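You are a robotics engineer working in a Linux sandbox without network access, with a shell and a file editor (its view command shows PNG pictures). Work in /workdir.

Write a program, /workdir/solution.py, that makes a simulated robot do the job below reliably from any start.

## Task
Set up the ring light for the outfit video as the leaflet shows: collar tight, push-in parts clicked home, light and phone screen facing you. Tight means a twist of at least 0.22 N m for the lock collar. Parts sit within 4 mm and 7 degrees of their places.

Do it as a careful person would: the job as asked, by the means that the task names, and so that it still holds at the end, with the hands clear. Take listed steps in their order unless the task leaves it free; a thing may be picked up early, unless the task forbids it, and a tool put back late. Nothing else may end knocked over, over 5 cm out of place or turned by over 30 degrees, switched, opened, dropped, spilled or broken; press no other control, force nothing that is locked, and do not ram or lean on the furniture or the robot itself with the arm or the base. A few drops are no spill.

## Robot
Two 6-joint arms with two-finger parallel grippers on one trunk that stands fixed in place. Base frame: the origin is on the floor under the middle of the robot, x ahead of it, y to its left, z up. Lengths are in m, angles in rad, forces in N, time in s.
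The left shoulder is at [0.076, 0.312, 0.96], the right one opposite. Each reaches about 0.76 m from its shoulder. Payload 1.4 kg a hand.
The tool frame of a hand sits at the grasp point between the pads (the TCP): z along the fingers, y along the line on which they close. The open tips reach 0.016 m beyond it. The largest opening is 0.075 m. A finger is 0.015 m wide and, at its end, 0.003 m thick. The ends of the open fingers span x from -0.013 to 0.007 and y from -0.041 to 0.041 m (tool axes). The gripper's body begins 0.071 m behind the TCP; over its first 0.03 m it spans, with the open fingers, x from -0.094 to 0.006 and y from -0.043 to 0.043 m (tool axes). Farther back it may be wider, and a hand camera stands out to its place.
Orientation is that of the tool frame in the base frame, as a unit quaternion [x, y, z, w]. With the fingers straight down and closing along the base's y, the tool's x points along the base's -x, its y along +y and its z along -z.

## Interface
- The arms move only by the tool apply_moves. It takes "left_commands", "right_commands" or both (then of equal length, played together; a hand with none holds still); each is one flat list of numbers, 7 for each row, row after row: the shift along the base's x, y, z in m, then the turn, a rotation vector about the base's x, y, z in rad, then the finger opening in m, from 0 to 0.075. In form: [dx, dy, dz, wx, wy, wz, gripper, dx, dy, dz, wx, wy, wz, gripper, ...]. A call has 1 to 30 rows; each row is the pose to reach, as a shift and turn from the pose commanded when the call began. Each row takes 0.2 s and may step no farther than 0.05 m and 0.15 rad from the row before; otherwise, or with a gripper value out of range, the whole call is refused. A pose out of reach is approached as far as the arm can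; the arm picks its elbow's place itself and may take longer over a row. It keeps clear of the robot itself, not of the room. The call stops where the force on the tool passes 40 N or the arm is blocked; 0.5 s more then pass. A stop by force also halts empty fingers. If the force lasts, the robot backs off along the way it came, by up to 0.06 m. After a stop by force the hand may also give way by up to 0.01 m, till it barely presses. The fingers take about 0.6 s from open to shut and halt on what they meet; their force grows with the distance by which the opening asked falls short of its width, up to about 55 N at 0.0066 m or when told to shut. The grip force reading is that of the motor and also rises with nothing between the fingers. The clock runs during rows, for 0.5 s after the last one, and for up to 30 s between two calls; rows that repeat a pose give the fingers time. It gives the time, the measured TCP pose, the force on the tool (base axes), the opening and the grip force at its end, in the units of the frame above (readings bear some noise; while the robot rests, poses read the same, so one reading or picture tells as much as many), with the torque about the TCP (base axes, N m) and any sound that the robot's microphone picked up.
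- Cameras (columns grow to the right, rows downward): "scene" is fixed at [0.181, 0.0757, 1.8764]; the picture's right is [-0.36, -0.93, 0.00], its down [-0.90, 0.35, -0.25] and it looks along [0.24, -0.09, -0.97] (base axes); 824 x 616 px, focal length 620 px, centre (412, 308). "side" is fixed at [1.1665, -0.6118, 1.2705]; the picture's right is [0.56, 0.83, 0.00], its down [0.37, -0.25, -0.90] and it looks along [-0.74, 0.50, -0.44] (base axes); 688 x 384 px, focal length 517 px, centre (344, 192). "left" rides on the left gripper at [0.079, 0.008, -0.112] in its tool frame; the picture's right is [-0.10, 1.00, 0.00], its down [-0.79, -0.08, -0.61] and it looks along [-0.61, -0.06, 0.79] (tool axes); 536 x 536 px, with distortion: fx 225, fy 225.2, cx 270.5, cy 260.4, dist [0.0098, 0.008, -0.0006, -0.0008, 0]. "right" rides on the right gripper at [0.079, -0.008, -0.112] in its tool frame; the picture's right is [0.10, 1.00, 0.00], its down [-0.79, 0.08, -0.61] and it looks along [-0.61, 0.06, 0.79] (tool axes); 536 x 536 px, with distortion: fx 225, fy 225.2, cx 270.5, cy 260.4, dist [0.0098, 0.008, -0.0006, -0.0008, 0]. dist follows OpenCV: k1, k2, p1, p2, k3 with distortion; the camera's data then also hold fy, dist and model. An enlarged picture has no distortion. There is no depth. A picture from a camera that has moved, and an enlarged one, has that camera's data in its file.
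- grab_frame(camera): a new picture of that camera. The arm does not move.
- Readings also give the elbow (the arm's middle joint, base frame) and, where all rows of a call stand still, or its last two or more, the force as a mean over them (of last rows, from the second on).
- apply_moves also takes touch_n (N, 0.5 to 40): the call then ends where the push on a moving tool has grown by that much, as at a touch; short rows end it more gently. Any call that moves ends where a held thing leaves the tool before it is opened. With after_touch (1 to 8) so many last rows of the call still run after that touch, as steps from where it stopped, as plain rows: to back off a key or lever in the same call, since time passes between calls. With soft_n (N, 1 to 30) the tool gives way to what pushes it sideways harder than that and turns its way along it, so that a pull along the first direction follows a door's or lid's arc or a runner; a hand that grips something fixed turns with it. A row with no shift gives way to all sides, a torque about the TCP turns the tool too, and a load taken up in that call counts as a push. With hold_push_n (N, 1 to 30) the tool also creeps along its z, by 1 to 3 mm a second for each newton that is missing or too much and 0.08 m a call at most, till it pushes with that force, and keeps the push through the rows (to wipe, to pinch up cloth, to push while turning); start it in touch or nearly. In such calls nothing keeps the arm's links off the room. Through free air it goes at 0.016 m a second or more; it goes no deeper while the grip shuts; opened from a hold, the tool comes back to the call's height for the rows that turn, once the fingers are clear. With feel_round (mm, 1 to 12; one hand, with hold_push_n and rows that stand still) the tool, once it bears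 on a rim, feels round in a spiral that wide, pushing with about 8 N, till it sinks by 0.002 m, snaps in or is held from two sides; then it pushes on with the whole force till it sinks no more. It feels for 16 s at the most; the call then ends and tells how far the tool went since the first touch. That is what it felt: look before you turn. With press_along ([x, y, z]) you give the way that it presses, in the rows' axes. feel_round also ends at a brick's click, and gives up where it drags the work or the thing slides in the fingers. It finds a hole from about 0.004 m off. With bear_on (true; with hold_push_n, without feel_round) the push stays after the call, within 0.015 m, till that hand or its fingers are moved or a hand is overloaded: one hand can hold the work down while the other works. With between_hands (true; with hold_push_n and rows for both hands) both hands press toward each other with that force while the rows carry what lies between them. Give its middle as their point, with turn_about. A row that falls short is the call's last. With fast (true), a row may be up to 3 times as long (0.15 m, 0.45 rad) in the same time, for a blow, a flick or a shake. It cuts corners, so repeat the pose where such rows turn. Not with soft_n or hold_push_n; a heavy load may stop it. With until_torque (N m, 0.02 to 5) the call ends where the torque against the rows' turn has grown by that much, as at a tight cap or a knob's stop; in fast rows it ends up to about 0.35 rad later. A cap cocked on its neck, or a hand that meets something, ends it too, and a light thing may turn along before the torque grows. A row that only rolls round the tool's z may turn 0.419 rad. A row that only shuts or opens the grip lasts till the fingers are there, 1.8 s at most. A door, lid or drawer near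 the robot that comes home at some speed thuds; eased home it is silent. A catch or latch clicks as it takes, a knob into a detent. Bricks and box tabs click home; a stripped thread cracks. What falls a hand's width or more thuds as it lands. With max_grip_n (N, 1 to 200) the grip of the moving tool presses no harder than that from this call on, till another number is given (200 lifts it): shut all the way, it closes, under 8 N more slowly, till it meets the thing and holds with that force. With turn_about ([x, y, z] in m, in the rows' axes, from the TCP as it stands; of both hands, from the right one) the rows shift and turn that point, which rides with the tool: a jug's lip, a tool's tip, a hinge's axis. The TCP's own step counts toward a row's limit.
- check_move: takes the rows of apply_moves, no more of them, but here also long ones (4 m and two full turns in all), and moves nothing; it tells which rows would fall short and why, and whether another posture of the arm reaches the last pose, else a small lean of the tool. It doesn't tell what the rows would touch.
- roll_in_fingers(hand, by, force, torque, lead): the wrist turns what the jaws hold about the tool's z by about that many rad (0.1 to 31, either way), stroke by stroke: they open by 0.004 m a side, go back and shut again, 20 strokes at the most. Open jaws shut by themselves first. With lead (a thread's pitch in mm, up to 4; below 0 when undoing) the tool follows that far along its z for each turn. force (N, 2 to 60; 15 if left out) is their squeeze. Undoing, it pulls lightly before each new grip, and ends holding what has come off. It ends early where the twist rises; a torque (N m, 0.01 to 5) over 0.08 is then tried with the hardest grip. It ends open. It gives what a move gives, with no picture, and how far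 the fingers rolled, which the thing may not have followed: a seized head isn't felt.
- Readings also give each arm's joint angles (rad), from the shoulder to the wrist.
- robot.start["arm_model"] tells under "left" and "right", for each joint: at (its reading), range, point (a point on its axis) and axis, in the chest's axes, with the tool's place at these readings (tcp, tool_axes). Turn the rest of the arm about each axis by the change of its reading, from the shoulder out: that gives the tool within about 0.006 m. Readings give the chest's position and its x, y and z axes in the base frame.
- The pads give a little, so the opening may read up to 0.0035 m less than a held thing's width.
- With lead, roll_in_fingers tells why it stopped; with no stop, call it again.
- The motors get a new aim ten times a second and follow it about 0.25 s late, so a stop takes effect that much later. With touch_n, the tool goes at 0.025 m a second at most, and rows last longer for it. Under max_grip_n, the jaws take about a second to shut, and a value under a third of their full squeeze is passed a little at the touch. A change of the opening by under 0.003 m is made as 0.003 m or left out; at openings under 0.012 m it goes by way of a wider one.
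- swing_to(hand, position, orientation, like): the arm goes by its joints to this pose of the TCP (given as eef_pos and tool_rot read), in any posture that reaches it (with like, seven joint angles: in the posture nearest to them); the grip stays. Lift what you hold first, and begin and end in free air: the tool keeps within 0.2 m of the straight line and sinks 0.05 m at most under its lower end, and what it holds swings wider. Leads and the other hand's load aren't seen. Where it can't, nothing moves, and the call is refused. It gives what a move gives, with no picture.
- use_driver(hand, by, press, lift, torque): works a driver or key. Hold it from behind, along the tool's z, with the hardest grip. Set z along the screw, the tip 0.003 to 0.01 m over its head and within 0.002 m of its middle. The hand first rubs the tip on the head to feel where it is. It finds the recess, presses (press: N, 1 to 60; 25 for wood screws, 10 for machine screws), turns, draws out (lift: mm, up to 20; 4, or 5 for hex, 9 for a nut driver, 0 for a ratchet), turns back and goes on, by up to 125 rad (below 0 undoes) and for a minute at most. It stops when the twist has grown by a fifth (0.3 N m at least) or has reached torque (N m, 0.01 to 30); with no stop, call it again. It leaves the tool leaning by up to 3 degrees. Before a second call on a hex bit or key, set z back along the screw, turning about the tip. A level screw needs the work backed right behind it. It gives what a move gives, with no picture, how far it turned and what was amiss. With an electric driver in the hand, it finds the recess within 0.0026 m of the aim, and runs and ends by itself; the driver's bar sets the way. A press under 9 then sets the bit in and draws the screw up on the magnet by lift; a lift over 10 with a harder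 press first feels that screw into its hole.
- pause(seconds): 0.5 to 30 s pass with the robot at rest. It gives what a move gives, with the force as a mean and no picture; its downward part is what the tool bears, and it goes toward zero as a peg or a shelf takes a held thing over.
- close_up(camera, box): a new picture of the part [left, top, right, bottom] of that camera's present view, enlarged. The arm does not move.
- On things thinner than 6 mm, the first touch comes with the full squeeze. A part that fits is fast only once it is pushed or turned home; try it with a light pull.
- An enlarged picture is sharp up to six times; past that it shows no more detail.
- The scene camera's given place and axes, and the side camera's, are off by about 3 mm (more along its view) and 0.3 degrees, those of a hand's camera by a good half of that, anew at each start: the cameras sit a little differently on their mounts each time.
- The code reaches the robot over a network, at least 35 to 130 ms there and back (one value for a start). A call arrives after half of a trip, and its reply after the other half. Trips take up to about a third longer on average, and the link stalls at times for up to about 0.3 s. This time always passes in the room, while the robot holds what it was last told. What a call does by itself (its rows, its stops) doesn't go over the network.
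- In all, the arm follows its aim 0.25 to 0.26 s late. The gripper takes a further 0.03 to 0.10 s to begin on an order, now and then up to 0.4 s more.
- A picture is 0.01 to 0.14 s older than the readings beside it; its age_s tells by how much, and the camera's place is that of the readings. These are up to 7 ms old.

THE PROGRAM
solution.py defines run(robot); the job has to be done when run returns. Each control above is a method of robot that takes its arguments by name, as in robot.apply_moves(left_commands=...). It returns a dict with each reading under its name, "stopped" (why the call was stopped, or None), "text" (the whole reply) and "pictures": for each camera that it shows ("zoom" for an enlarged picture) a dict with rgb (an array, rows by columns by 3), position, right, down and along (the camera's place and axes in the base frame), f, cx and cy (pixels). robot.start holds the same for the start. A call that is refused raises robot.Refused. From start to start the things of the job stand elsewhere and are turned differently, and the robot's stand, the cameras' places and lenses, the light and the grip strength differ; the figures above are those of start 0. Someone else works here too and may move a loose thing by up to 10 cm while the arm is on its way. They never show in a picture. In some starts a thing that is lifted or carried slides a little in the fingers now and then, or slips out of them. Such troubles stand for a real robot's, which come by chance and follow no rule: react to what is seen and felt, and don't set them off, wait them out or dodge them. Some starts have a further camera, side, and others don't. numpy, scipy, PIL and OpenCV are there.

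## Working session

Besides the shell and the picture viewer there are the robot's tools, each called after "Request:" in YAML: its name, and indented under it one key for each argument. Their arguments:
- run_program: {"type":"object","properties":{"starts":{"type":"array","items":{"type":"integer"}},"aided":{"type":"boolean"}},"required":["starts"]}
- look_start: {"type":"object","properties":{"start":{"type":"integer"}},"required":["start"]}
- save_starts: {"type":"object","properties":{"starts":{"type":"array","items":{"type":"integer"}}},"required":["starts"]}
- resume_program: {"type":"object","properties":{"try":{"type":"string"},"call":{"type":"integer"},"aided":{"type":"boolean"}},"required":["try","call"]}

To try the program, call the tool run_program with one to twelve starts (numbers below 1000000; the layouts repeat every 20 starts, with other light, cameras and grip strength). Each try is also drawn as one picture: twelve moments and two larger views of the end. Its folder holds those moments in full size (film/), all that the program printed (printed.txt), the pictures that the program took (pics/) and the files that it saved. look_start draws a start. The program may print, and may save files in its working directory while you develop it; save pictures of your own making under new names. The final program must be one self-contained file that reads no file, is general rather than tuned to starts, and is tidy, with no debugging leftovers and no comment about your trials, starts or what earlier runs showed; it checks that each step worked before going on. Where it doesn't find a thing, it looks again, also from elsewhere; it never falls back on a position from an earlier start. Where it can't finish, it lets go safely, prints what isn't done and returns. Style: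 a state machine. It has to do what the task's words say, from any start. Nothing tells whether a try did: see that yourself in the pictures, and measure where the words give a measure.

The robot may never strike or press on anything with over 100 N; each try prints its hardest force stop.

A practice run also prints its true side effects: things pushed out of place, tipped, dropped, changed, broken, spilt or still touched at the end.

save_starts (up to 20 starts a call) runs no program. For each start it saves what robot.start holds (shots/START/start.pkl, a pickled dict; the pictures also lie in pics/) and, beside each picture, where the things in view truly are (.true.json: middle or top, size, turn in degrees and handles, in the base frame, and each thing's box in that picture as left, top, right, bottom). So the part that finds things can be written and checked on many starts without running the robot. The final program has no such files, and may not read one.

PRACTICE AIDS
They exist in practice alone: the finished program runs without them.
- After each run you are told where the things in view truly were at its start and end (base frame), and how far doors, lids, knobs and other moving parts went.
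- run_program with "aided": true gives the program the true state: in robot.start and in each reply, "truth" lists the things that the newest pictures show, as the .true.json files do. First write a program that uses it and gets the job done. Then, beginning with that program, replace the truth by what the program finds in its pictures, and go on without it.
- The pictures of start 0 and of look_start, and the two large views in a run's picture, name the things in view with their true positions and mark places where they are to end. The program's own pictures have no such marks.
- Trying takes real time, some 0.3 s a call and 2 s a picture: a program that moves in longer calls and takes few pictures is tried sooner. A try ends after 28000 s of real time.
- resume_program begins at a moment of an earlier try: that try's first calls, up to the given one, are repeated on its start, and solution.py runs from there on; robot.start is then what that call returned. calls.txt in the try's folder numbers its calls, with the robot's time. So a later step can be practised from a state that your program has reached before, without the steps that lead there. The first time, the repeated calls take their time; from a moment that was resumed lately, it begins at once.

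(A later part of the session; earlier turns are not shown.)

```bash
cd /workdir/src; cat a_math.py b_shapes.py
```

```text
"""Assemble the ring light stand as its leaflet shows.

Every part has a small solid model. Its edges are fitted to the camera pictures, and one Kalman filter turns the fits
into the places of the parts and the errors of the arms and cameras. A planner picks grips (setting a part down and
taking it anew where one grip will not do), the soft joints are driven with their friction and stiffness allowed for,
and a state machine goes through the leaflet, checking each step before the next.
"""
import contextlib
import itertools
from dataclasses import dataclass
from functools import cached_property

import cv2
import numpy as np
from scipy.spatial import ConvexHull
from scipy.spatial.transform import Rotation

cv2.setNumThreads(1)

PI = np.pi
MM = 1e-3
UP = np.array([0., 0., 1.])
ORIGIN = np.zeros(3)


class Setback(Exception):
    """A step did not work out; the state machine looks again and retries."""


# ---------------------------------------------------------------------------------------------------------------------
# Poses (4 x 4 matrices, or stacks of them) and twists (shift, then rotation vector)

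def norm(v):
    return np.linalg.norm(v, axis=-1)


def unit(v):
    return v / (norm(v)[..., None] + 1e-12)


def cross(a, b):
    return np.stack([a[..., i] * b[..., j] - a[..., j] * b[..., i] for i, j in ((1, 2), (2, 0), (0, 1))], -1)


def skew(v):
    return np.array([[0, -v[2], v[1]], [v[2], 0, -v[0]], [-v[1], v[0], 0]])


def shift(v):
    T = np.zeros(np.shape(v)[:-1] + (4, 4)) + np.eye(4)
    T[..., :3, 3] = v
    return T


def turn(axis, angle):
    T = np.zeros(np.shape(angle) + (4, 4)) + np.eye(4)
    i, j = (axis + 1) % 3, (axis + 2) % 3
    T[..., i, i] = T[..., j, j] = np.cos(angle)
    T[..., j, i] = np.sin(angle)
    T[..., i, j] = -T[..., j, i]
    return T


def inv(T):
    back = np.zeros_like(T) + np.eye(4)
    back[..., :3, :3] = np.swapaxes(T[..., :3, :3], -1, -2)
    back[..., :3, 3] = -np.einsum('...ij,...j->...i', back[..., :3, :3], T[..., :3, 3])
    return back


def apply(T, points):
    return points @ np.swapaxes(T[..., :3, :3], -1, -2) + (T[:3, 3] if T.ndim == 2 else T[..., None, :3, 3])


def twist(x, about=ORIGIN):
    T = np.eye(4)
    T[:3, :3] = cv2.Rodrigues(np.array(x[3:], float))[0]
    T[:3, 3] = about + x[:3] - T[:3, :3] @ about
    return T


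def untwist(T, about=ORIGIN):
    return np.r_[apply(T, about) - about, Rotation.from_matrix(T[:3, :3]).as_rotvec()]


def difference(goal, T):
    """The twist about T's origin that takes T to goal."""
    return untwist(goal @ inv(T), T[:3, 3])


def adjoint(T):
    A = np.zeros((6, 6))
    A[:3, :3] = A[3:, 3:] = T[:3, :3]
    A[:3, 3:] = skew(T[:3, 3]) @ T[:3, :3]
    return A


def raised(T, height):
    return shift(np.multiply.outer(height, UP)) @ T


def upright(up):
    """A rotation that turns this direction of a part upward."""
    up = np.array(up, float)
    side = unit(cross(up, UP)) if abs(up[2]) < .999 else np.array([1., 0, 0])
    return twist(np.r_[ORIGIN, side * np.arccos(np.clip(up[2], -1, 1))])


def heading(T):
    return np.arctan2(T[..., 1, 0], T[..., 0, 0])


# ---------------------------------------------------------------------------------------------------------------------
# Arm kinematics

JOINT_AXES = (2, 1, 1, 1, 0, 2)
JOINT_PLACES = shift(np.array([[0, 0, 0], [20, 0, 0], [0, 0, 264], [-60, 0, 245], [0, 0, 74], [0, 0, 35.3]]) * MM)
TOOL_PLACE = shift([.044, 0, .131])
LOWEST = np.array([-2.58, -1.535, .035, -1.535, -1.535, -2.059])
HIGHEST = np.array([2.58, 2.059, 3.054, 1.535, 1.535, 2.059])
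COMPLIANCE = np.array([.0125, .014, .0132, .105, .105, .1])
DEAD_BAND = np.array([3., 15., 6.5, 6., 7., 5.]) * MM
STICK_SLIP = np.array([1.7, 3.5, 4., 3.5, 2., 2.]) * MM


def link_poses(shoulder, q):
    """Poses of the six links and of the tool."""
    poses = [shoulder]
    for k, axis in enumerate(JOINT_AXES):
        poses.append(poses[-1] @ JOINT_PLACES[k] @ turn(axis, q[..., k]))
    return poses[1:] + [poses[-1] @ TOOL_PLACE]


def joint_twists(shoulder, q):
    """Columns: the tool's twist about the origin for each joint."""
    links = link_poses(shoulder, q)
    axes = np.stack([T[..., :3, axis] for T, axis in zip(links, JOINT_AXES)], -2)
    places = np.stack([T[..., :3, 3] for T in links[:6]], -2)
    return np.swapaxes(np.concatenate([cross(places, axes), axes], -1), -1, -2)


def joint_angles(shoulder, T):
    """Joint angles that give the tool these poses; past its reach the elbow's angle comes out under its limit."""
    x, z, wrist = (v @ shoulder[:3, :3] for v in (T[..., :3, 0], T[..., :3, 2], T[..., :3, 3] - shoulder[:3, 3]))
    wrist = wrist - .044 * x - .1663 * z
    q1 = np.arctan2(wrist[..., 1], wrist[..., 0])
    c, s = np.cos(q1), np.sin(q1)
    (x_out, x_side), (z_out, z_side) = ((c * v[..., 0] + s * v[..., 1], c * v[..., 1] - s * v[..., 0]) for v in (x, z))
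    q5 = -np.arcsin(np.clip(z_side, -1, 1))
    pitch = (np.arctan2(z_out, z[..., 2]) + 1) % (2 * PI) - 1
    c, s = np.cos(pitch), np.sin(pitch)
    q6 = np.arctan2(np.cos(q5) * x_side + np.sin(q5) * (s * x_out + c * x[..., 2]), c * x_out - s * x[..., 2])
    out, up = np.hypot(wrist[..., 0], wrist[..., 1]) - .02 - .074 * s, wrist[..., 2] - .074 * c
    upper, fore = .264, np.hypot(.06, .245)
    cosine = (out ** 2 + up ** 2 - upper ** 2 - fore ** 2) / (2 * upper * fore)
    bend = np.where(cosine < 1, np.arccos(np.clip(cosine, -1, 1)), -1.)
    q2 = np.arctan2(out, up) - np.arctan2(fore * np.sin(bend), upper + fore * np.cos(bend))
    q3 = bend + np.arctan2(.06, .245)
    return np.stack([q1, q2, q3, pitch - q2 - q3, q5, q6], -1)


def strain(q):
    """Cost of a posture: it grows toward the joints' limits and the stretched elbow, and is endless at them."""
    room = np.minimum(q - LOWEST, HIGHEST - q)
    cost = ((np.maximum(.3 - room, 0) / .2) ** 2).sum(-1) + (np.maximum(1. - q[..., 2], 0) / .25) ** 2
    cost += .1 * q[..., 5] ** 2 + .3 * q[..., 4] ** 4
    return np.where((room.min(-1) > .04) & (q[..., 2] > .42), cost, np.inf)
# ---------------------------------------------------------------------------------------------------------------------
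# Solid models (sizes in mm where they are given, in m once built)

class Loft:
    """A round or rounded rectangular section drawn along z; the profile lists (height, inset or None for the axis)."""

    def __init__(self, colour, section, profile, at=(0, 0, 0), tipped=False, crease=52):
        circular = np.isscalar(section)
        half_x, half_y, radius = (section,) * 3 if circular else section
        if circular:
            steps = 12 if radius > 40 else 7 if radius > 6 else 4
        else:
            steps = 4 if radius > 2.6 else 2 if radius > .9 else 1
        share = np.arange(steps + (not circular)) / steps
        quarter = np.repeat(np.arange(4), len(share))
        angle = (quarter + np.tile(share, 4)) * PI / 2
        signs = np.array([[1, 1], [-1, 1], [-1, -1], [1, -1]])[quarter]
        rings = np.zeros((len(profile), len(angle), 3))
        for ring, (height, inset) in zip(rings, profile):
            ring[:, 2] = height
            if inset is not None:
                corner = max(radius - inset, .15)
                ring[:, :2] = signs * (np.array([half_x, half_y]) - inset - corner)
                ring[:, :2] += corner * np.c_[np.cos(angle), np.sin(angle)]
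        self.colour = colour
        self.frame = shift(np.array(at) * MM) @ turn(0, PI / 2 * tipped)
        self.local = rings.reshape(-1, 3) * MM
        self.vertices = V = apply(self.frame, self.local)
        n, m = len(angle), len(profile)
        i, j = np.divmod(np.arange((m - 1) * n), n)
        after = (j + 1) % n
        self.faces = F = np.c_[i * n + j, i * n + after, (i + 1) * n + after, (i + 1) * n + j]
        self.normals = unit(cross(V[F[:, 2]] - V[F[:, 0]], V[F[:, 3]] - V[F[:, 1]]) * 1e6)
        below = np.where(i > 0, i - 1, m - 2 if profile[0] == profile[-1] else 0) * n + j
        edges = np.r_[F[:, [0, 1]], F[:, [1, 2]]]
        real = norm(V[edges[:, 0]] - V[edges[:, 1]]) > 1e-6
        self.edges = edges[real]
        self.sides = np.r_[np.c_[i * n + j, below], np.c_[i * n + j, i * n + after]][real]
        bend = self.normals[self.sides].prod(1).sum(1)
        self.sharp = (bend < np.cos(np.radians(crease))) & ((np.arange(len(edges)) < len(F))[real] | (radius < 2.6))

    def prism(self):
        """Corners of the eight-sided prism round it."""
        (x, y, high), low = self.local.max(0), self.local[:, 2].min()
        cut = max(x + y - self.local[:, :2].sum(1).max(), 1e-4)
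        outline = [(a * u, b * v) for a in (-1, 1) for b in (-1, 1) for u, v in ((x - cut, y), (x, y - cut))]
        return apply(self.frame, np.array([(u, v, z) for u, v in outline for z in (low, high)]))


def surface_points(quads, spacing):
    """Points spread over four-cornered faces, one to a cell of the given size."""
    points = []
    for a, b, c, d in quads:
        u, v = (np.linspace(0, 1, 2 + int(max(norm(e), norm(f)) / spacing)) for e, f in ((b - a, c - d), (d - a, c - b)))
        u, v = u[:, None, None], v[None, :, None]
        points.append(((1 - v) * (a + u * (b - a)) + v * (d + u * (c - d))).reshape(-1, 3))
    points = np.concatenate(points)
    points = points[np.argsort(-norm(points - points.mean(0)))]
    return points[np.unique(np.round(points / spacing * 1.3), axis=0, return_index=True)[1]]


class Hulls:
    """Convex pieces fixed to one frame, for clearance and for what they hide."""

    def __init__(self, *pieces):
        self.pieces = pieces
        self.corners = np.concatenate(pieces)
        self.low, self.high = self.corners.min(0), self.corners.max(0)
        planes = [np.unique(ConvexHull(piece).equations.round(5) + 0., axis=0) for piece in pieces]
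        most = max(map(len, planes))
        self.planes = np.stack([p[np.arange(most) % len(p)] for p in planes], 1).astype('f4')

    def heights(self, points):
        flat = self.planes.reshape(-1, 4)
        return (flat[:, :3] @ points.T.astype('f4') + flat[:, 3:]).reshape(*self.planes.shape[:2], -1)

    def gap(self, T, points, enough):
        """Least distance to the points (below zero inside), up to enough."""
        middle = apply(T, (self.low + self.high) / 2)
        half = abs(T[:3, :3]) @ (self.high - self.low) / 2 + enough
        for axis in (1, 2, 0):
            points = points[abs(points[:, axis] - middle[axis]) < half[axis]]
        return self.heights(apply(inv(T), points)).max(0).min(initial=enough)

    def hides(self, T, eye, points):
        heights = self.heights(apply(inv(T), np.r_[[eye], points]))
        start, fall = heights[..., :1], heights[..., :1] - heights[..., 1:]
        meets = start / np.where(fall == 0, 1e-9, fall)
        enters = np.where(fall >= 0, meets, 0).max(0).clip(0)
        leaves = np.where(fall < 0, meets, 1).min(0).clip(None, .997)
        return (enters < leaves).any(0)

    @cached_property
    def cloud(self):
        triangles = np.concatenate([piece[ConvexHull(piece).simplices] for piece in self.pieces])
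        return surface_points(triangles[:, [0, 1, 2, 2]], .016)


class Shape:
    """Lofts joined into one body."""

    def __init__(self, *lofts):
        self.lofts = lofts
        self.first_vertex = np.cumsum([0] + [len(loft.vertices) for loft in lofts])
        self.first_face = np.cumsum([0] + [len(loft.faces) for loft in lofts])
        self.vertices = np.concatenate([loft.vertices for loft in lofts])
        self.normals = np.concatenate([loft.normals for loft in lofts])
        self.sharp = np.concatenate([loft.sharp for loft in lofts])
        self.faces = np.concatenate([loft.faces + n for loft, n in zip(lofts, self.first_vertex)])
        self.edges = np.concatenate([loft.edges + n for loft, n in zip(lofts, self.first_vertex)])
        self.sides = np.concatenate([loft.sides + n for loft, n in zip(lofts, self.first_face)])
        self.offsets = (self.normals * self.vertices[self.faces[:, 0]]).sum(1)
        self.low, self.high = self.vertices.min(0), self.vertices.max(0)
        self.middle = (self.low + self.high) / 2
        self.radius = norm(self.vertices - self.middle).max()

    def sway(self, mm):
        """The angles about its own axes that move its surface by so much."""
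        half = (self.high - self.low) / 2
        return np.minimum(mm * MM / np.sqrt(half @ half - half ** 2), .25)

    def spread(self, mm, T):
        """Covariance of a twist about its middle, when it lies at T, that moves its surface by so much."""
        A = np.kron(np.eye(2), T[:3, :3]) * np.r_[[mm * MM] * 3, self.sway(mm)]
        return A @ A.T

    @cached_property
    def hulls(self):
        return Hulls(*[loft.prism() for loft in self.lofts if np.ptp(loft.local[:, 2]) > MM])

    @cached_property
    def cloud(self):
        return surface_points(self.vertices[self.faces], .005 if self.radius < .1 else .007)

    def cast(self, eye, points):
        """For the rays from eye to the points: the share of the way to the first hit (or inf), and the loft hit."""
        rays = points - eye
        first, hit = np.full(len(rays), np.inf), np.full(len(rays), -1)
        depth = self.offsets - self.normals @ eye
        ways, corners = unit(rays), self.vertices - eye
        for k in range(len(self.lofts)):
            toward = unit(corners[self.first_vertex[k]:self.first_vertex[k + 1]])
            axis = unit(toward.mean(0))
            cone = (toward @ axis).min()
            near = np.flatnonzero(ways @ axis >= (cone - 1e-7 if cone > 0 else -1))
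            front = self.first_face[k] + np.flatnonzero(depth[self.first_face[k]:self.first_face[k + 1]] < 0)
            if len(near) and len(front):
                quads = corners[self.faces[front]]
                walls = cross(np.roll(quads, -1, 1), quads)
                ray, face = np.nonzero(np.logical_and.reduce([rays[near] @ walls[:, n].T >= -1e-14 for n in range(4)]))
                ray, face = near[ray], front[face]
                share = depth[face] / np.minimum((rays[ray] * self.normals[face]).sum(1), -1e-12)
                np.minimum.at(first, ray, share)
                hit[ray[share <= first[ray]]] = k
        return first, hit

    def hides(self, T, eye, points):
        back = inv(T)
        return self.cast(apply(back, eye), apply(back, points))[0] < 1 - 2 * MM / norm(points - eye)


def solid(low, high, foot=None, head=None):
    """Profile of a block, with a chamfer (inset, height) at its foot or head."""
    lower = [(low, foot[0]), (low + foot[1], 0)] if foot else [(low, 0)]
    upper = [(high - head[1], 0), (high, head[0])] if head else [(high, 0)]
    return [(low, None), *lower, *upper, (high, None)]


def tube(low, high, wall, lead=0):
    """Profile of a wall, with a lead-in at its upper inner edge."""
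    rim = [(high, wall - lead), (high - 2, wall)] if lead else [(high, wall)]
    return [(low, 0), (high, 0), *rim, (low, wall), (low, 0)]


def box(x, y, z):
    return np.array(list(itertools.product(x, y, z))) * MM


def rod(axis, ends, centre, radius):
    """Corners of an eight-sided rod along a coordinate axis."""
    angles = (np.arange(8) + .5) * PI / 4
    ring = np.array(centre) + radius * 1.05 * np.c_[np.cos(angles), np.sin(angles)]
    return np.concatenate([np.insert(ring, axis, end, 1) for end in ends]) * MM


# ---------------------------------------------------------------------------------------------------------------------
# The robot's own body

BLADE = np.array([(x, y, z) for z, back, thick in ((16.5, -8, 3.2), (-40, -62, 15)) for x in (6, back) for y in (0, thick)])
FINGER = (BLADE * MM, box((-66, 6), (0, 22), (-67, -40)), box((-101, -66), (0, 22), (-67, -47)))
PALM = (box((-96, 7), (-46, 46), (-91, -67)), rod(2, (-195, -91), (-44, 0), 30), box((-95, -70), (-14, 14), (-115, -91)))
CAMERA_STALK = box((-15, 72), (-12, 12), (-125, -113))
CAMERA_CASE = np.array([(x, y, z) for x, z in ((68, -120), (86, -102), (104, -120), (86, -138)) for y in (-21, 21)]) * MM
LIMBS = {1: Hulls(box((-36, 36), (-38, 38), (30, 295))),
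         2: Hulls(box((-92, -28), (-36, 36), (40, 275))),
         3: Hulls(rod(0, (-100, 0), (0, 74), 35), box((-85, 35), (-36, 36), (-30, 45)))}
STAND = Hulls(box((100, 130), (-400, 400), (-110, -66)))
_hands = {}


def hand_hulls(opening, camera=True):
    """The gripper in the tool frame."""
    key = round(opening / MM), camera
    if key not in _hands:
        fingers = [(piece + [0, key[0] * MM / 2, 0]) * [1, side, 1] for piece in FINGER for side in (-1, 1)]
        _hands[key] = Hulls(*fingers, *PALM, *([CAMERA_STALK, CAMERA_CASE] if camera else []))
    return _hands[key]


# ---------------------------------------------------------------------------------------------------------------------
# The parts. Each has its origin under its middle and its front toward -y, as it stands in the finished stand.

OPEN = .075
X, Y, Z = (1, 0, 0), (0, 1, 0), (0, 0, 1)
FINGERTIP = np.array([-.001, 0, .015])


@dataclass
class Hold:
    """Grips on one spot of a part, at any pitch, that close along a direction (None: along any radius)."""
    closing: tuple
    spot: tuple
    width: float
    cost: float = 0.
    pad: float = -1.


@dataclass(eq=False)
class Kind:
    shape: Shape
    turns: int = 1
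    holds: tuple = ()
    rests: tuple = ((0, 0, 1),)
    mass: float = .03
    squeeze: float = 200.
    squash: float = 0.
    loose: bool = True
    thin: bool = False

    @cached_property
    def symmetries(self):
        return turn(2, np.arange(self.turns) * 2 * PI / self.turns)

    @property
    def round(self):
        return self.turns > 4

    @cached_property
    def grips(self):
        """Tool poses in the part's frame that the part itself leaves free, with their widths and costs."""
        found = []
        pitches = turn(1, np.radians(np.arange(0, 360, 10)))
        for hold in self.holds:
            width = hold.width * MM
            hand = hand_hulls(min(width + .014, OPEN))
            needed = min(.004, (OPEN - width) / 2 - .001)
            ways = [hold.closing, np.negative(hold.closing)] if hold.closing else turn(2, np.arange(24) * PI / 12)[:, :3, 0]
            for way, pitch, (depth, cost) in itertools.product(ways, pitches, GRIP_DEPTHS):
                T = shift(np.array(hold.spot) * MM) @ inv(upright(way)) @ turn(0, PI / 2) @ pitch
                T = T @ shift([-hold.pad * MM, 0, -depth])
                if hand.gap(T, self.shape.cloud, .005) > needed:
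                    found.append((T, width, hold.cost + cost))
        return tuple(map(np.array, zip(*found)))


def band_hold(bearing, slant):
    """A grip on the ring's band, so far round from its top, that is slanted from its rims toward its faces."""
    outward = np.array([np.sin(bearing), 0, np.cos(bearing)])
    closing = outward * np.cos(slant) + [0, np.sin(slant), 0]
    return Hold(tuple(closing), 68 * outward + [0, -1, 103], 25 * np.cos(slant) + 18 * np.sin(slant), 1 + 2 * abs(bearing), -4.)


GRIP_DEPTHS = ((.001, 0.), (.006, .15), (.0105, .6))
SIDES = ((1, 0, 0), (-1, 0, 0), (0, 1, 0), (0, -1, 0))
FLAT = ((0, 0, 1), (0, 0, -1))
POST = (0, 45, 0)
BAYS = ((-92, -36, 0), (-24, -36, 0))
PIN = (42, -36, 0)
DOCK = (98, -36, 0)
SOCKET = 135.6

BASE = Kind(Shape(
    Loft('white', (130, 75, 12), solid(0, 15, head=(2.5, 3))),
    *[Loft('black', (23.6, 28.6, 3), tube(15, 25, 2.9, 1.8), bay) for bay in BAYS],
    *[Loft('yellow', (2, 8, .2), solid(15, 15.3), np.add(bay, (x, 0, 0))) for bay in BAYS for x in (-8, 8)],
    Loft('grey', 2.8, solid(15, 27), PIN),
    Loft('black', (19.6, 10.6, 5), tube(15, 30.6, 2.9, 1.8), DOCK),
    Loft('copper', (13, 13, 2), [(15, None), (15, -4.3), (25, 0), (73.2, 0), (73.2, None)], POST),
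    Loft('copper', (9.25, 9.25, .5), solid(73.2, 85, head=(1.8, 3)), POST),
    Loft('grey', 7.5, solid(85, 109), POST),
    Loft('grey', (4.6, 4.6, .5), solid(109, 129, head=(1.5, 3)), POST)),
    holds=(Hold(X, (0, 45, 55), 29), Hold(Y, (0, 45, 55), 29)), mass=0.)
BATTERY = Kind(Shape(
    Loft('blue', (20, 25, 2), solid(0, 25.3, (1.5, 2), (1.5, 2.3))),
    Loft('white', (12, 17, .2), tube(25.3, 25.4, 1.27)),
    Loft('white', (7.3, 2.85, .2), solid(25.3, 25.4))),
    2, (Hold(X, (0, 0, 18), 40), Hold(Y, (0, 0, 18), 50), Hold(X, (0, 0, 12), 40, .5), Hold(Y, (0, 0, 12), 50, .5)),
    FLAT + SIDES)
REMOTE = Kind(Shape(
    Loft('yellow', (16, 7, 3.3), solid(0, 52, (1.7, 1.9), (2.1, 4.1))),
    Loft('black', 8, solid(7, 7.5), (0, 0, 34), tipped=True)),
    1, (Hold(X, (0, 0, 38), 32), Hold(X, (0, 0, 26), 32, .3), Hold(X, (0, 0, 12), 32, 1), Hold(Z, (0, 0, 26), 52, 1)),
    FLAT + SIDES)
KNOB = Kind(Shape(
    Loft('copper', 13, [(12, None), (12, 10), (0, 10), (0, 0), (14.9, 0), (19, .94), (19, None)])),
    24, (Hold(None, (0, 0, 10), 26), Hold(None, (0, 0, 15), 26, .8), Hold(Z, (0, 0, 9.5), 19, 1)), FLAT + SIDES[:1])
COLLAR = Kind(Shape(
    Loft('copper', 19, [(0, 10.7), (0, 1), (1, 0), (15, 0), (16, 1), (16, 10.7), (0, 10.7)], crease=40)),
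    24, (Hold(None, (0, 0, 9), 38), Hold(None, (0, 0, 13), 38, .8), Hold(Z, (0, 0, 8), 16, 1)), FLAT + SIDES[:1])
MICROPHONE = Kind(Shape(
    Loft('grey', 4, solid(0, 14.2, (1.4, 2))),
    Loft('grey', 11, solid(14.2, 46, (2, 2))),
    Loft('grey', 10, solid(46, 78, head=(3.1, 4.9)))),
    24, (Hold(None, (0, 0, 36), 22), Hold(None, (0, 0, 60), 20, .3)), SIDES[:1])
WINDSHIELD = Kind(Shape(
    Loft('red', 18, [(32, None), (32, 7), (3, 7), (0, 5.1), (0, 2.1), (3, 0), (30.3, 0), (38.2, 2), (44, 9.4), (44, None)])),
    24, (Hold(None, (0, 0, 22), 36),), FLAT[:1] + SIDES[:1], .005, 30., .006)
CROSSBAR = Kind(Shape(
    Loft('black', (16, 16, 6), tube(0, 11.4, 6)),
    *[Loft('black', (67.5, 13.46, 1), solid(0, 11.4), (x, 0, 0)) for x in (-83.5, 83.5)],
    Loft('copper', (11.27, 11.27, 4.5), tube(11.4, 26, 4.7, 1.8), (-SOCKET, 0, 0)),
    Loft('grey', 10.27, tube(11.4, 26, 6, 1.8), (SOCKET, 0, 0))),
    1, (Hold(Y, (0, 0, 6), 32), Hold(Y, (-30, 0, 6), 27, 2), Hold(Y, (30, 0, 6), 27, 2)), FLAT + SIDES[2:], .1)
CRADLE = Kind(Shape(
    Loft('white', (6, 6, .5), solid(0, 15.3, (1.2, 2))),
    Loft('white', (39.8, 8.6, 1), solid(15.3, 17.6)),
    Loft('white', (39.9, 8.7, 4), tube(17.6, 40.4, 3.6, 1.9)),
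    Loft('white', (13.84, 1.67, 1), solid(40.4, 78), (0, 7.47, 0))),
    1, (Hold(Y, (0, 0, 30), 17.4), Hold(X, (0, 7.47, 58), 27.7, 1)), SIDES[2:], loose=False)
RING = Kind(Shape(
    Loft('black', 80, [(-8.15, 25), (-8.15, 0), (5.23, 0), (5.23, 25), (-8.15, 25)], (0, 0, 103), tipped=True),
    Loft('white', 80, [(5.23, 25), (5.23, 0), (10.44, 2), (10.44, 23), (5.23, 25)], (0, 0, 103), tipped=True),
    Loft('black', (9, 9, 3), tube(0, 17, 3.7)),
    Loft('black', (11, 9, 1), solid(17, 26))),
    1, (Hold(Y, (0, -1, 170.5), 18.6), *[band_hold(*np.radians(angles)) for angles in itertools.product(
        (0, -25, 25, -55, 55, -90, 90), (0, 30, 42, 54))]), SIDES[2:], .1, loose=False)
PHONE = Kind(Shape(
    Loft('pink', (35, 4, 2.5), solid(0, 142, (1.5, 2), (1.5, 3))),
    Loft('black', (33.1, 67.1, .3), solid(4, 4.2), (0, 0, 71.1), tipped=True)),
    1, (Hold(Y, (0, 0, 122), 8), Hold(X, (0, 0, 115), 70, 7), Hold(X, (0, 0, 71), 70, 7)), SIDES[2:], .15, loose=False,
    thin=True)

TABLE_HEIGHT = .72
BOARD_HEIGHT = .009
BOARD = Kind(Shape(
    Loft('wood', (440, 165, .5), tube(-9, 1, 5)),
    Loft('wood', (42, 11, 4), tube(0, 12, 4), (-345, -20, 0)),
    Loft('wood', (11.5, 11.5, 4), tube(0, 12, 4), (-215, -20, 0)),
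    *[Loft('wood', (6, 25, .5), solid(0, 6), (x, -120, 0)) for x in (-360, -180)],
    Loft('wood', 12, tube(0, 13, 6.5), (220, 76, 0)),
    Loft('wood', (21.5, 12, 4), tube(0, 12, 4), (370, -22, 0))), loose=False)
HOLDERS = {RING: (-300, 100, 0), PHONE: (-345, -20, 0), CRADLE: (-215, -20, 0)}
LEAFLET = Kind(Shape(
    Loft('white', (210, 148.5, .2), solid(-2, 0), (0, 74.2, 130), tipped=2 / 3),
    Loft('white', (210, 95, .2), solid(0, 3), (0, 95, 0))), loose=False)
```

```bash
cd /workdir/src; cat c_world.py d_arm.py
```

```text
# ---------------------------------------------------------------------------------------------------------------------
# What is known: one Kalman filter over the arms' errors, the cameras' mounts and the things' poses

class Filter:
    def __init__(self):
        self.cov = np.zeros((0, 0))
        self.members = []

    def join(self, member, spread):
        start = len(self.cov)
        self.cov = np.pad(self.cov, (0, len(spread)))
        self.members.append(member)
        member.slot = slice(start, len(self.cov))
        self.renew(member.slot, spread)

    def renew(self, slot, spread, keep=0.):
        self.cov[slot] *= keep
        self.cov[:, slot] *= keep
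        self.cov[slot, slot] += np.diag(np.square(spread)) * (1 - keep ** 2)

    def rows(self, node, other, about):
        """How the state moves node against other, as a twist about a point."""
        rows = np.zeros((6, len(self.cov)))
        for frame, sign in ((node, 1), (other, -1)):
            while frame:
                rows[:, frame.slot] += sign * frame.twists()
                frame = frame.parent
        return adjoint(shift(-about)) @ rows

    def spread(self, node, other, about):
        rows = self.rows(node, other, about)
        return rows @ self.cov @ rows.T

    def learn(self, node, other, T, about, weight, pull=0.):
        """Take in that node was measured at T, given other's present pose, with this information on its twist."""
        before = other.pose() if other else np.eye(4)
        total = np.zeros(len(self.cov))
        for _ in range(3):
            moved = (other.pose() if other else np.eye(4)) @ inv(before)
            centre, back = apply(moved, about), np.kron(np.eye(2), moved[:3, :3].T)
            rows = back @ self.rows(node, other, centre)
            miss = back @ untwist(moved @ T @ inv(node.pose()), centre) + rows @ total
            gain = self.cov @ rows.T @ np.linalg.inv(np.eye(6) + weight @ rows @ self.cov @ rows.T)
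            step = gain @ (pull + weight @ miss) - total
            total += step
            for member in self.members:
                member.correct(step[member.slot])
        self.cov -= gain @ weight @ rows @ self.cov
        self.cov = (self.cov + self.cov.T) / 2


class Frame:
    """A pose that is carried by a parent (None: the room) and estimated."""

    def __init__(self, state, parent, local, spread):
        self.state, self.parent, self.local = state, parent, local
        state.join(self, spread)

    def pose(self):
        return self.parent.pose() @ self.local if self.parent else self.local

    def twists(self):
        return adjoint(self.pose())

    def correct(self, step):
        self.local = self.local @ twist(step)

    def hang_on(self, parent):
        """Let another frame carry it from now on."""
        T = self.pose()
        change = np.eye(len(self.state.cov))
        change[self.slot] = adjoint(inv(T)) @ self.state.rows(self, parent, ORIGIN)
        self.state.cov = change @ self.state.cov @ change.T
        self.parent, self.local = parent, inv(parent.pose()) @ T if parent else T


class Thing(Frame):
    def __init__(self, state, name, kind):
        super().__init__(state, None, np.eye(4), np.zeros(6))
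        self.name, self.kind, self.shape = name, kind, kind.shape
        self.known = False

    def middle(self):
        return apply(self.pose(), self.shape.middle)

    def carrier(self):
        """The arm that holds it or what it sits on, if any."""
        frame = self.parent
        while isinstance(frame, Thing):
            frame = frame.parent
        return frame

    def rides_on(self, other):
        return self.parent is other or isinstance(self.parent, Thing) and self.parent.rides_on(other)

    def loosen(self, mm, degrees, axes=None, about=None):
        """Allow that it has moved by about so much, along and about these axes (the room's if none are given)."""
        frame = np.eye(4) if axes is None else axes.copy()
        frame[:3, 3] = self.middle() if about is None else about
        A = adjoint(inv(self.pose()) @ frame) * np.r_[np.ones(3) * mm * MM, np.ones(3) * np.radians(degrees)]
        self.state.cov[self.slot, self.slot] += A @ A.T

    def jolt(self, mm):
        """Allow that any point of it has moved by about so much."""
        self.loosen(mm, np.degrees(self.shape.sway(mm)), self.pose())

    def spin_toward(self, direction):
        """Choose a round thing's frame so that its x axis leans this way."""
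        if self.kind.round:
            x, y = direction @ self.pose()[:3, :2]
            spin = turn(2, np.arctan2(y, x))
            self.local = self.local @ spin
            self.state.cov[self.slot] = adjoint(spin.T) @ self.state.cov[self.slot]
            self.state.cov[:, self.slot] = self.state.cov[:, self.slot] @ adjoint(spin)

    def allow(self, move, about):
        """Allow that it has made about this move, a twist about a point."""
        local = adjoint(inv(self.pose()) @ shift(about)) @ move
        self.state.cov[self.slot, self.slot] += np.outer(local, local)

    def put(self, T, mm, degrees, parent=None):
        """Forget where it was and take it to be at T."""
        self.parent, self.local, self.known = parent, inv(parent.pose()) @ T if parent else T, True
        self.state.renew(self.slot, np.zeros(6))
        self.loosen(mm, degrees)

    def tie(self, other, T, mm, degrees, axes=None, about=None):
        """Take in that it lies at T, as far as these spreads go (inf: no word on that direction)."""
        A = np.kron(np.eye(2), np.eye(3) if axes is None else axes[:3, :3])
        A = A / np.r_[np.ones(3) * mm * MM, np.ones(3) * np.radians(degrees)]
        self.state.learn(self, other, T, self.middle() if about is None else about, A @ A.T)


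# ---------------------------------------------------------------------------------------------------------------------
# Pictures: fitting a model's edges

class View:
    """A picture with its camera's pose."""

    def __init__(self, picture, camera):
        self.rgb, self.camera, self.T = picture['rgb'], camera, camera.pose()
        self.f, self.centre = float(picture['f']), np.array([picture['cx'], picture['cy']], float)
        self.size = np.array(self.rgb.shape[1::-1])
        self.soft = cv2.GaussianBlur(self.rgb.astype('f4'), (0, 0), .9) + 25
        self.fields = {}

    def project(self, points):
        local = apply(inv(self.T), points)
        depth = np.maximum(local[..., 2], 1e-3)
        return local[..., :2] / depth[..., None] * self.f + self.centre, depth

    def rays(self, pixels):
        flat = (np.asarray(pixels, float) - self.centre) / self.f
        return np.insert(flat, 2, 1, -1) @ self.T[:3, :3].T

    def sample(self, pixels):
        pixels = (pixels - .5).astype('f4')
        return cv2.remap(self.soft, pixels[..., 0], pixels[..., 1], cv2.INTER_LINEAR, borderMode=cv2.BORDER_REPLICATE)

    def directions(self, shrink):
        """Edge directions as doubled angles, in a picture shrunk by this factor."""
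        if shrink not in self.fields:
            small = cv2.resize(np.log(self.soft), None, fx=1 / shrink, fy=1 / shrink, interpolation=cv2.INTER_AREA)
            gx, gy = cv2.Sobel(small, -1, 1, 0) / 8, cv2.Sobel(small, -1, 0, 1) / 8
            xx, yy, xy = (gx * gx).mean(2), (gy * gy).mean(2), (gx * gy).mean(2)
            strength = np.sqrt(xx + yy) + 1e-6
            self.fields[shrink] = np.dstack([xx - yy, 2 * xy]) / (strength * (strength + .025))[..., None]
        return self.fields[shrink]


class Outline:
    """Points on the edges of a shape that a view shows."""

    def __init__(self, view, shape, T, screens=(), most=400):
        self.view = view
        eye = apply(inv(T), view.T[:3, 3])
        left, right = (shape.normals @ eye > shape.offsets)[shape.sides.T]
        pixels, depth = view.project(apply(T, shape.vertices))
        a, b = shape.edges.T
        shown = ((left != right) | (left & shape.sharp)) & (depth[a] > .02) & (depth[b] > .02)
        shown &= (np.maximum(pixels[a], pixels[b]) > 0).all(1) & (np.minimum(pixels[a], pixels[b]) < view.size).all(1)
        a, b, left = a[shown], b[shown], left[shown]
        lengths = np.minimum(norm(pixels[b] - pixels[a]), 900)
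        ends = np.cumsum(lengths)
        self.step = max(3., lengths.sum() / (most * 1.7))
        marks = np.arange(self.step / 2, lengths.sum(), self.step)
        k = np.searchsorted(ends, marks).clip(None, len(ends) - 1)
        share = ((ends[k] - marks) / lengths[k])[:, None]
        points = shape.vertices[a[k]] * share + shape.vertices[b[k]] * (1 - share)
        placed = apply(T, points)
        at, depth = view.project(placed)
        keep = np.flatnonzero(((at > 4) & (at < view.size - 4)).all(1))
        keep = keep[shape.cast(eye, points[keep])[0] > 1 - .4 * MM / norm(points[keep] - eye)]
        self.unscreened = len(keep)
        for screen, place in screens:
            if len(keep):
                keep = keep[~screen.hides(place, view.T[:3, 3], placed[keep])]
        k = k[keep]
        along = unit(pixels[b[k]] - pixels[a[k]]) * np.where(left[k], 1, -1)[:, None]
        self.points, self.pixels, self.normals = points[keep], at[keep], np.c_[-along[:, 1], along[:, 0]]
        self.count = len(keep)
        self.scale = view.f * MM / depth[keep].mean() if len(keep) else 1.

    def offsets(self, T, about):
        """How far the points lie along their normals with the shape at T, and how a twist changes that."""
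        view, placed = self.view, apply(T, self.points)
        local = apply(inv(view.T), placed)
        depth = local[:, 2:].clip(1e-3)
        flat = local[:, :2] / depth
        slope = (np.c_[self.normals, -(self.normals * flat).sum(1)] * view.f / depth) @ view.T[:3, :3].T
        return ((flat * view.f + view.centre - self.pixels) * self.normals).sum(1), np.c_[slope, cross(placed - about, slope)]

    def search(self, reach):
        """Find the picture's four best edges of the right direction along each normal."""
        steps = np.arange(-reach - 2, reach + 3.)
        line = self.pixels[:, None] + self.normals[:, None] * steps[:, None]
        lanes = [self.view.sample(line + self.normals[:, None, ::-1] * [side, -side]) for side in (-2, 0, 2)]
        mean = sum(lanes) / 3
        across = np.sqrt(((mean[:, 2:] - mean[:, :-2]) ** 2).mean(2)) / 2
        along = np.sqrt(((lanes[2] - lanes[0]) ** 2).mean(2))[:, 2:-2] / 4
        before, here, after = across[:, :-2], across[:, 1:-1], across[:, 2:]
        halo = cv2.dilate(across, np.ones((1, 9), 'u1'))[:, 1:-1]
        power = (here - 1.5 * along - .15 * halo - .3).clip(0) * (here > before) * (here >= after) / mean[:, 2:-2].mean(2)
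        places = steps[2:-2] + (.5 * (after - before) / np.maximum(2 * here - before - after, 1e-6)).clip(-1, 1)
        best = np.argsort(-power, 1)[:, :4]
        self.places, self.powers = np.take_along_axis(places, best, 1), np.take_along_axis(power / (power + .02), best, 1)

    def match(self, offsets, blur):
        """The way to the edge that each point belongs to, and how sure that is."""
        ways = self.places - offsets[:, None]
        weights = self.powers * np.exp(-.5 * (ways / blur) ** 2)
        total = weights.sum(1)
        return (weights * ways).sum(1) / (total + 1e-9), total / (total + .2)

    def slide(self, reach):
        """The shift in the picture that lays the points best on its edges, and how well."""
        shrink = int(np.clip(round(reach / 16), 1, max(1, np.ptp(self.pixels, axis=0).max() // 25)))
        n = int(np.ceil(reach / shrink))
        field = np.pad(self.view.directions(shrink), ((n + 1, n + 1), (n + 1, n + 1), (0, 0)))
        stride = max(1, self.count * n * n // 100000)
        (u, v), (x, y) = (self.pixels[::stride] / shrink + 1).astype(int).T, self.normals[::stride].T
        windows = np.lib.stride_tricks.sliding_window_view(field, (2 * n + 1, 2 * n + 1), (0, 1))[v, u]
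        score = np.einsum('ncij,nc->ij', windows, np.c_[x * x - y * y, 2 * x * y].astype('f4')) / len(x)
        moves = np.arange(-n, n + 1)
        score *= 1 - .15 * (moves[:, None] ** 2 + moves ** 2) / n ** 2
        i, j = np.unravel_index(score.argmax(), score.shape)
        return np.array([moves[j], moves[i]]) * shrink, score[i, j]


@dataclass
class Fit:
    T: np.ndarray
    about: np.ndarray
    outline: Outline
    sure: np.ndarray
    weight: np.ndarray
    pull: np.ndarray
    surprise: float

    @property
    def quality(self):
        return self.sure.mean()

    @property
    def merit(self):
        return self.quality - .004 * self.surprise


FEW_POINTS = 25


def refine(view, shape, start, expected, cov, screens, blur):
    """Draw the shape from start onto the picture's edges, held by what was expected of it."""
    T, about = start, apply(expected, shape.middle)
    prior = np.linalg.inv(cov + 1e-12 * np.eye(6))
    while True:
        outline = Outline(view, shape, T, screens)
        if outline.count < FEW_POINTS:
            return None
        finest = max(1., .25 * outline.scale)
        last = blur <= finest
        blur = max(blur, finest)
        outline.search(int(2.5 * blur) + 2)
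        trust = min(outline.step / 40, 30 / outline.count)
        for stage in np.repeat(np.maximum(blur * np.array([1, .75, .5]), finest), 2):
            offsets, slopes = outline.offsets(T, about)
            ways, sure = outline.match(offsets, stage)
            weighted = slopes.T * sure * trust / stage ** 2
            away = untwist(T @ inv(expected), about)
            step = np.linalg.solve(weighted @ slopes + prior, weighted @ ways - prior @ away)
            T = twist(step, about) @ T
        if last:
            return Fit(T, about, outline, sure, weighted @ slopes, weighted @ (ways - slopes @ step), away @ prior @ away)
        blur /= 2.2


def spread_matrix(mm, degrees):
    return np.diag(np.square(np.r_[np.ones(3) * mm * MM, np.ones(3) * np.radians(degrees)]))


def fit_shape(view, shape, T, cov, screens=()):
    """The best fit of a shape that is expected at T, with this covariance of its twist about its middle."""
    about = apply(T, shape.middle)
    outline = Outline(view, shape, T, screens)
    if outline.count < FEW_POINTS:
        return None
    slopes = outline.offsets(T, about)[1]
    moments = slopes.T @ slopes / outline.count
    doubt = np.sqrt(2 * np.trace(moments @ cov))
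    moves = np.linalg.lstsq(outline.normals, slopes, rcond=1e-3)[0]
    gain = cov @ moves.T @ np.linalg.inv(moves @ cov @ moves.T + np.eye(2))
    values, vectors = np.linalg.eigh(cov - gain @ moves @ cov)
    root = vectors * np.sqrt(values.clip(0))
    values, vectors = np.linalg.eigh(root.T @ moments @ root)
    choices = [np.outer(shares, root @ vectors[:, k]) for k, shares in ((-1, (0, -.9, .9, -1.8, 1.8)), (-2, (0, -1.3, 1.3)))
               if values[k] > 2 ** 2]
    starts = []
    for ways in itertools.product(*choices):
        guess = twist(sum(ways, np.zeros(6)), about) @ T
        trial = Outline(view, shape, guess, screens, 200)
        if trial.count >= FEW_POINTS:
            move, score = trial.slide(min(2.5 * doubt + 2, 220))
            starts.append((score, twist(gain @ move, about) @ guess))
    blur = np.clip(np.sqrt(values.clip(0).sum()), 2, 8)
    fits = [refine(view, shape, guess, T, cov, screens, blur) for _, guess in sorted(starts, key=lambda s: -s[0])[:3]]
    fits.append(refine(view, shape, T, T, cov, screens, np.clip(doubt, 2, 10)))
    return max(filter(None, fits), key=lambda fit: fit.merit, default=None)
# ---------------------------------------------------------------------------------------------------------------------
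# One arm: its readings, its true pose, and rows that allow for its soft, sticky joints

GRAVITY = 9.81
LINK_MASSES = ((1, (0, 0, .13), 1.2), (2, (-.05, 0, .12), 1.), (3, (.03, 0, .06), .45), (4, (0, 0, .02), .35),
               (5, (0, 0, .03), .6))
WOBBLE = np.array([2.5, 3., 3., 3., 3., 3.]) * MM
USUAL_ERRORS = np.r_[np.zeros(12), -2, 0, 0, 0, -1, -.7, 1.5, .7, 5] * MM
ERROR_SPREAD = np.r_[WOBBLE, [.008] * 3, [.05] * 3, [.001] * 6, .0015, .0015, .005]
BACKLASH = .004
NO_WRENCH = np.zeros(6)
JOINT_CHOICES = np.array(list(itertools.product((0, 1), repeat=6)))


def camera_pose(picture):
    left, _, right = np.linalg.svd(np.c_[picture['right'], picture['down'], picture['along']])
    T = shift(np.array(picture['position'], float))
    T[:3, :3] = left @ right
    return T


def wrench(force, at, torque=ORIGIN):
    """A force at a point, and a torque, as one wrench about the origin."""
    return np.r_[force, cross(np.asarray(at), np.asarray(force)) + torque]


class Arm:
    def __init__(self, world, side):
        start = world.robot.start
        self.world, self.side, self.sign = world, side, 1 if side == 'left' else -1
        self.shoulder = np.array(start['chest position']) + [.06, .3 * self.sign, 0]
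        self.parent = Frame(world.state, None, shift(self.shoulder), [.01] * 3 + [.008] * 3)
        self.errors = USUAL_ERRORS.copy()
        self.play, self.drag, self.band = np.zeros(6), np.zeros(6), DEAD_BAND.copy()
        self.held, self.weight, self.held_width, self.in_step = None, 0., 0., False
        self.q = None
        self.read(start)
        self.aim, self.opening = self.q.copy(), OPEN
        world.state.join(self, ERROR_SPREAD)
        picture = start['pictures'][side]
        self.mount = inv(self.tool(self.q)) @ camera_pose(picture)
        self.camera = Frame(world.state, self, self.mount, [.0017] * 3 + [.003] * 3)
        self.camera.name, self.camera.picture = side, picture
        self.home = np.array([.75 * self.sign, -.25, 1.5, 1.4, 0, 0])

    def tool(self, q):
        return link_poses(shift(self.shoulder), q)[-1]

    def parked(self):
        return abs(self.q - self.home).max() < .1

    def read(self, reply):
        a = reply[self.side + '_joint angles']
        self.note_angles(np.array([a[0], a[1], a[3], a[4], a[5] - PI / 2, a[6]]) * [-self.sign, 1, 1, 1, -self.sign, -self.sign])
        self.width = reply[self.side + '_width']
        self.force, self.torque = np.array(reply[self.side + '_ft_force']), np.array(reply[self.side + '_ft_torque'])

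    def read_camera(self, picture):
        """A picture's pose tells the joint angles at its own time, and more finely."""
        miss = untwist(camera_pose(picture) @ inv(self.tool(self.q) @ self.mount))
        twists = joint_twists(shift(self.shoulder), self.q)
        self.note_angles(self.q + np.linalg.solve(twists.T @ twists + 1e-4 * np.eye(6), twists.T @ miss))

    def note_angles(self, q):
        if self.q is not None:
            self.play = np.clip(self.play + (q - self.q) / BACKLASH, -1, 1)
        self.q, self.known = q, {}
        self.effects = self.error_effects(q, self.play)

    def error_effects(self, q, play):
        """How wobble, offsets, backlash and sag take the joints from their readings."""
        links = link_poses(np.eye(4), q)
        reaches = [(k, mass, apply(links[k], np.array(centre))) for k, centre, mass in LINK_MASSES]
        loads = [GRAVITY * sum(mass * cross(links[j][:3, 1], at - links[j][:3, 3]) @ -UP for k, mass, at in reaches if k >= j)
                 for j in (1, 2, 3)]
        return np.c_[np.eye(6), np.eye(6), np.diag(play), np.eye(6)[:, 1:4] * loads]

    def angles(self):
        return self.q + self.effects @ self.errors

    def links(self):
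        if 'links' not in self.known:
            self.known['links'] = self.true_links(self.q)
        return self.known['links']

    def pose(self):
        return self.links()[-1]

    def twists(self):
        if 'twists' not in self.known:
            self.known['twists'] = joint_twists(self.parent.local, self.angles()) @ self.effects
        return self.known['twists']

    def correct(self, step):
        self.errors, self.known = self.errors + step, {}

    def solve(self, T):
        """The readings at which the tool truly has these poses."""
        return joint_angles(self.parent.local, T) - self.effects @ self.errors

    def true_links(self, q):
        return link_poses(self.parent.local, q + self.effects @ self.errors)

    def body(self, links, opening):
        """Its convex pieces with their poses."""
        return [(hand_hulls(opening), links[-1])] + [(hulls, links[k]) for k, hulls in LIMBS.items()]

    def give(self, q, push):
        """How far the joints' springs yield under the load and a wrench that the tool exerts."""
        true = q + self.effects @ self.errors
        if self.held:
            centre = apply(self.true_links(q)[-1] @ self.held.local, self.held.kind.shape.middle * [1, 1, .5])
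            push = push + wrench(self.weight * UP, centre)
        return push @ joint_twists(self.parent.local, true) * COMPLIANCE

    def send(self, aims, openings, **options):
        """Command joint aims, row after row. Returns why the robot stopped, if it did."""
        todo = list(zip(aims, openings))
        while todo:
            origin = self.tool(self.aim)
            rows, sent, last = [], [self.aim], np.zeros(6)
            while todo and len(rows) < 30 and norm(last[3:]) < 2.7:
                row = difference(self.tool(todo[0][0]), origin)
                if norm(row[:3] - last[:3]) > .049 or norm(row[3:] - last[3:]) > .147:
                    todo.insert(0, ((todo[0][0] + sent[-1]) / 2, todo[0][1]))
                    continue
                aim, self.opening = todo.pop(0)
                rows.append([*row, self.opening])
                sent.append(aim)
                last = row
            stopped = self.world.move(**{self.side + '_commands': np.ravel(rows).tolist()}, **options)
            self.aim = self.q.copy() if stopped else sent[-1]
            if stopped:
                self.drag = np.zeros(6)
                return stopped
        return None

    def follow(self, path, opening=None, pushes=None, free=True, **options):
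        """Take the joint readings through a path. Where it is not free, the hand touches something at its end."""
        start, dragged = self.q, self.drag
        aims, anchor, play = [], start.copy(), self.play
        for before, q, push in zip([start, *path], path, [NO_WRENCH] * len(path) if pushes is None else pushes):
            moving = abs(q - anchor) > .0008
            self.drag = np.where(moving, np.sign(q - anchor), self.drag)
            anchor = np.where(moving, q, anchor)
            play = np.clip(play + (q - before) / BACKLASH, -1, 1)
            aims.append(q + self.band * self.drag + self.give(q, push))
        stopped = self.send(aims, [self.opening if opening is None else opening] * len(aims), **options)
        self.play = np.where(abs(path - start).max(0) > 4 * BACKLASH, play, self.play)
        self.note_angles(self.q)
        keep = np.exp(-abs(self.q - start).max() / .2)
        self.errors[:6] *= keep
        self.world.state.renew(slice(self.slot.start, self.slot.start + 6), WOBBLE, keep)
        if free and not stopped:
            if self.in_step and keep > .8 and self.q[2] > .85:
                overshoot = ((self.q - path[-1]) * self.drag * (self.drag * dragged < 0)).clip(-.006, .006)
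                self.band = np.clip(self.band - .12 * overshoot, .5 * DEAD_BAND, 1.7 * DEAD_BAND)
            self.aim = self.q + self.band * self.drag + self.give(self.q, NO_WRENCH)
        self.in_step = free and not stopped
        return stopped

    def paced(self, path, pace):
        """Rows along a path of joint angles, easing in and out; pace is the longest step of the tool."""
        tools = self.tool(path)
        steps = np.maximum(norm(np.diff(tools[:, :3, 3], axis=0)), norm(np.diff(tools[:, :3, :3], axis=0)).max(1) / 3)
        marks = np.r_[0, np.cumsum(steps + 1e-9)]
        count = int(np.ceil(marks[-1] / pace)) + 2
        speeds = np.minimum(np.arange(1, count + 1), np.arange(count, 0, -1) - .3).clip(None, 2.)
        return np.stack([np.interp(np.cumsum(speeds) / speeds.sum() * marks[-1], marks, q) for q in path.T], 1)

    def straight(self, T, start=None, count=9):
        """Joint readings along the straight way of the tool to T."""
        start = self.pose() if start is None else start
        way = difference(T, start)
        path = self.solve(np.array([twist(way * share, start[:3, 3]) @ start for share in np.linspace(0, 1, count)]))
        if (path[:, 2] < .25).any() or (np.minimum(path - LOWEST, HIGHEST - path) < -.03).any():
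            raise Setback(f'the {self.side} arm cannot reach there')
        return path.clip(LOWEST, HIGHEST)

    def line(self, T, pace=.012, **options):
        return self.follow(self.paced(self.straight(T), pace), **options)

    def settle(self, T, across=.0012, upward=.0012, angle=.02, point=None, tries=3):
        """Bring the tool close to T, judged at a point that it carries, with only those joints that are worth the jolt."""
        tolerances = np.array([across, across, upward, angle, angle, angle])
        for _ in range(tries):
            at = self.pose()[:3, 3] if point is None else apply(self.pose(), point)
            miss = untwist(T @ inv(self.pose()), at) / tolerances
            effects = adjoint(shift(-at)) @ joint_twists(self.parent.local, self.angles()) / tolerances[:, None]
            chosen = effects * JOINT_CHOICES[:, None]
            steps = np.linalg.pinv(chosen) @ miss
            left = norm(miss - steps @ effects.T) ** 2 + ((chosen * STICK_SLIP) ** 2).sum((1, 2))
            best = left.argmin()
            log('  settle', miss * tolerances * 1e3, JOINT_CHOICES[best], steps[best] * 1e3)
            if miss @ miss < max(1.3, left[best] + .4):
                break
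            self.drag = np.where(abs(steps[best]) > .0008, self.drag, self.drag.clip(-.5, .5))
            self.follow(self.q + np.outer([.5, 1], steps[best]))

    def work_fingers(self, opening, **options):
        """Open or shut with the joints' springs slack."""
        self.drag = np.zeros(6)
        return self.send([self.q + self.give(self.q, NO_WRENCH)] * 3, [self.opening, opening, opening], **options)
```

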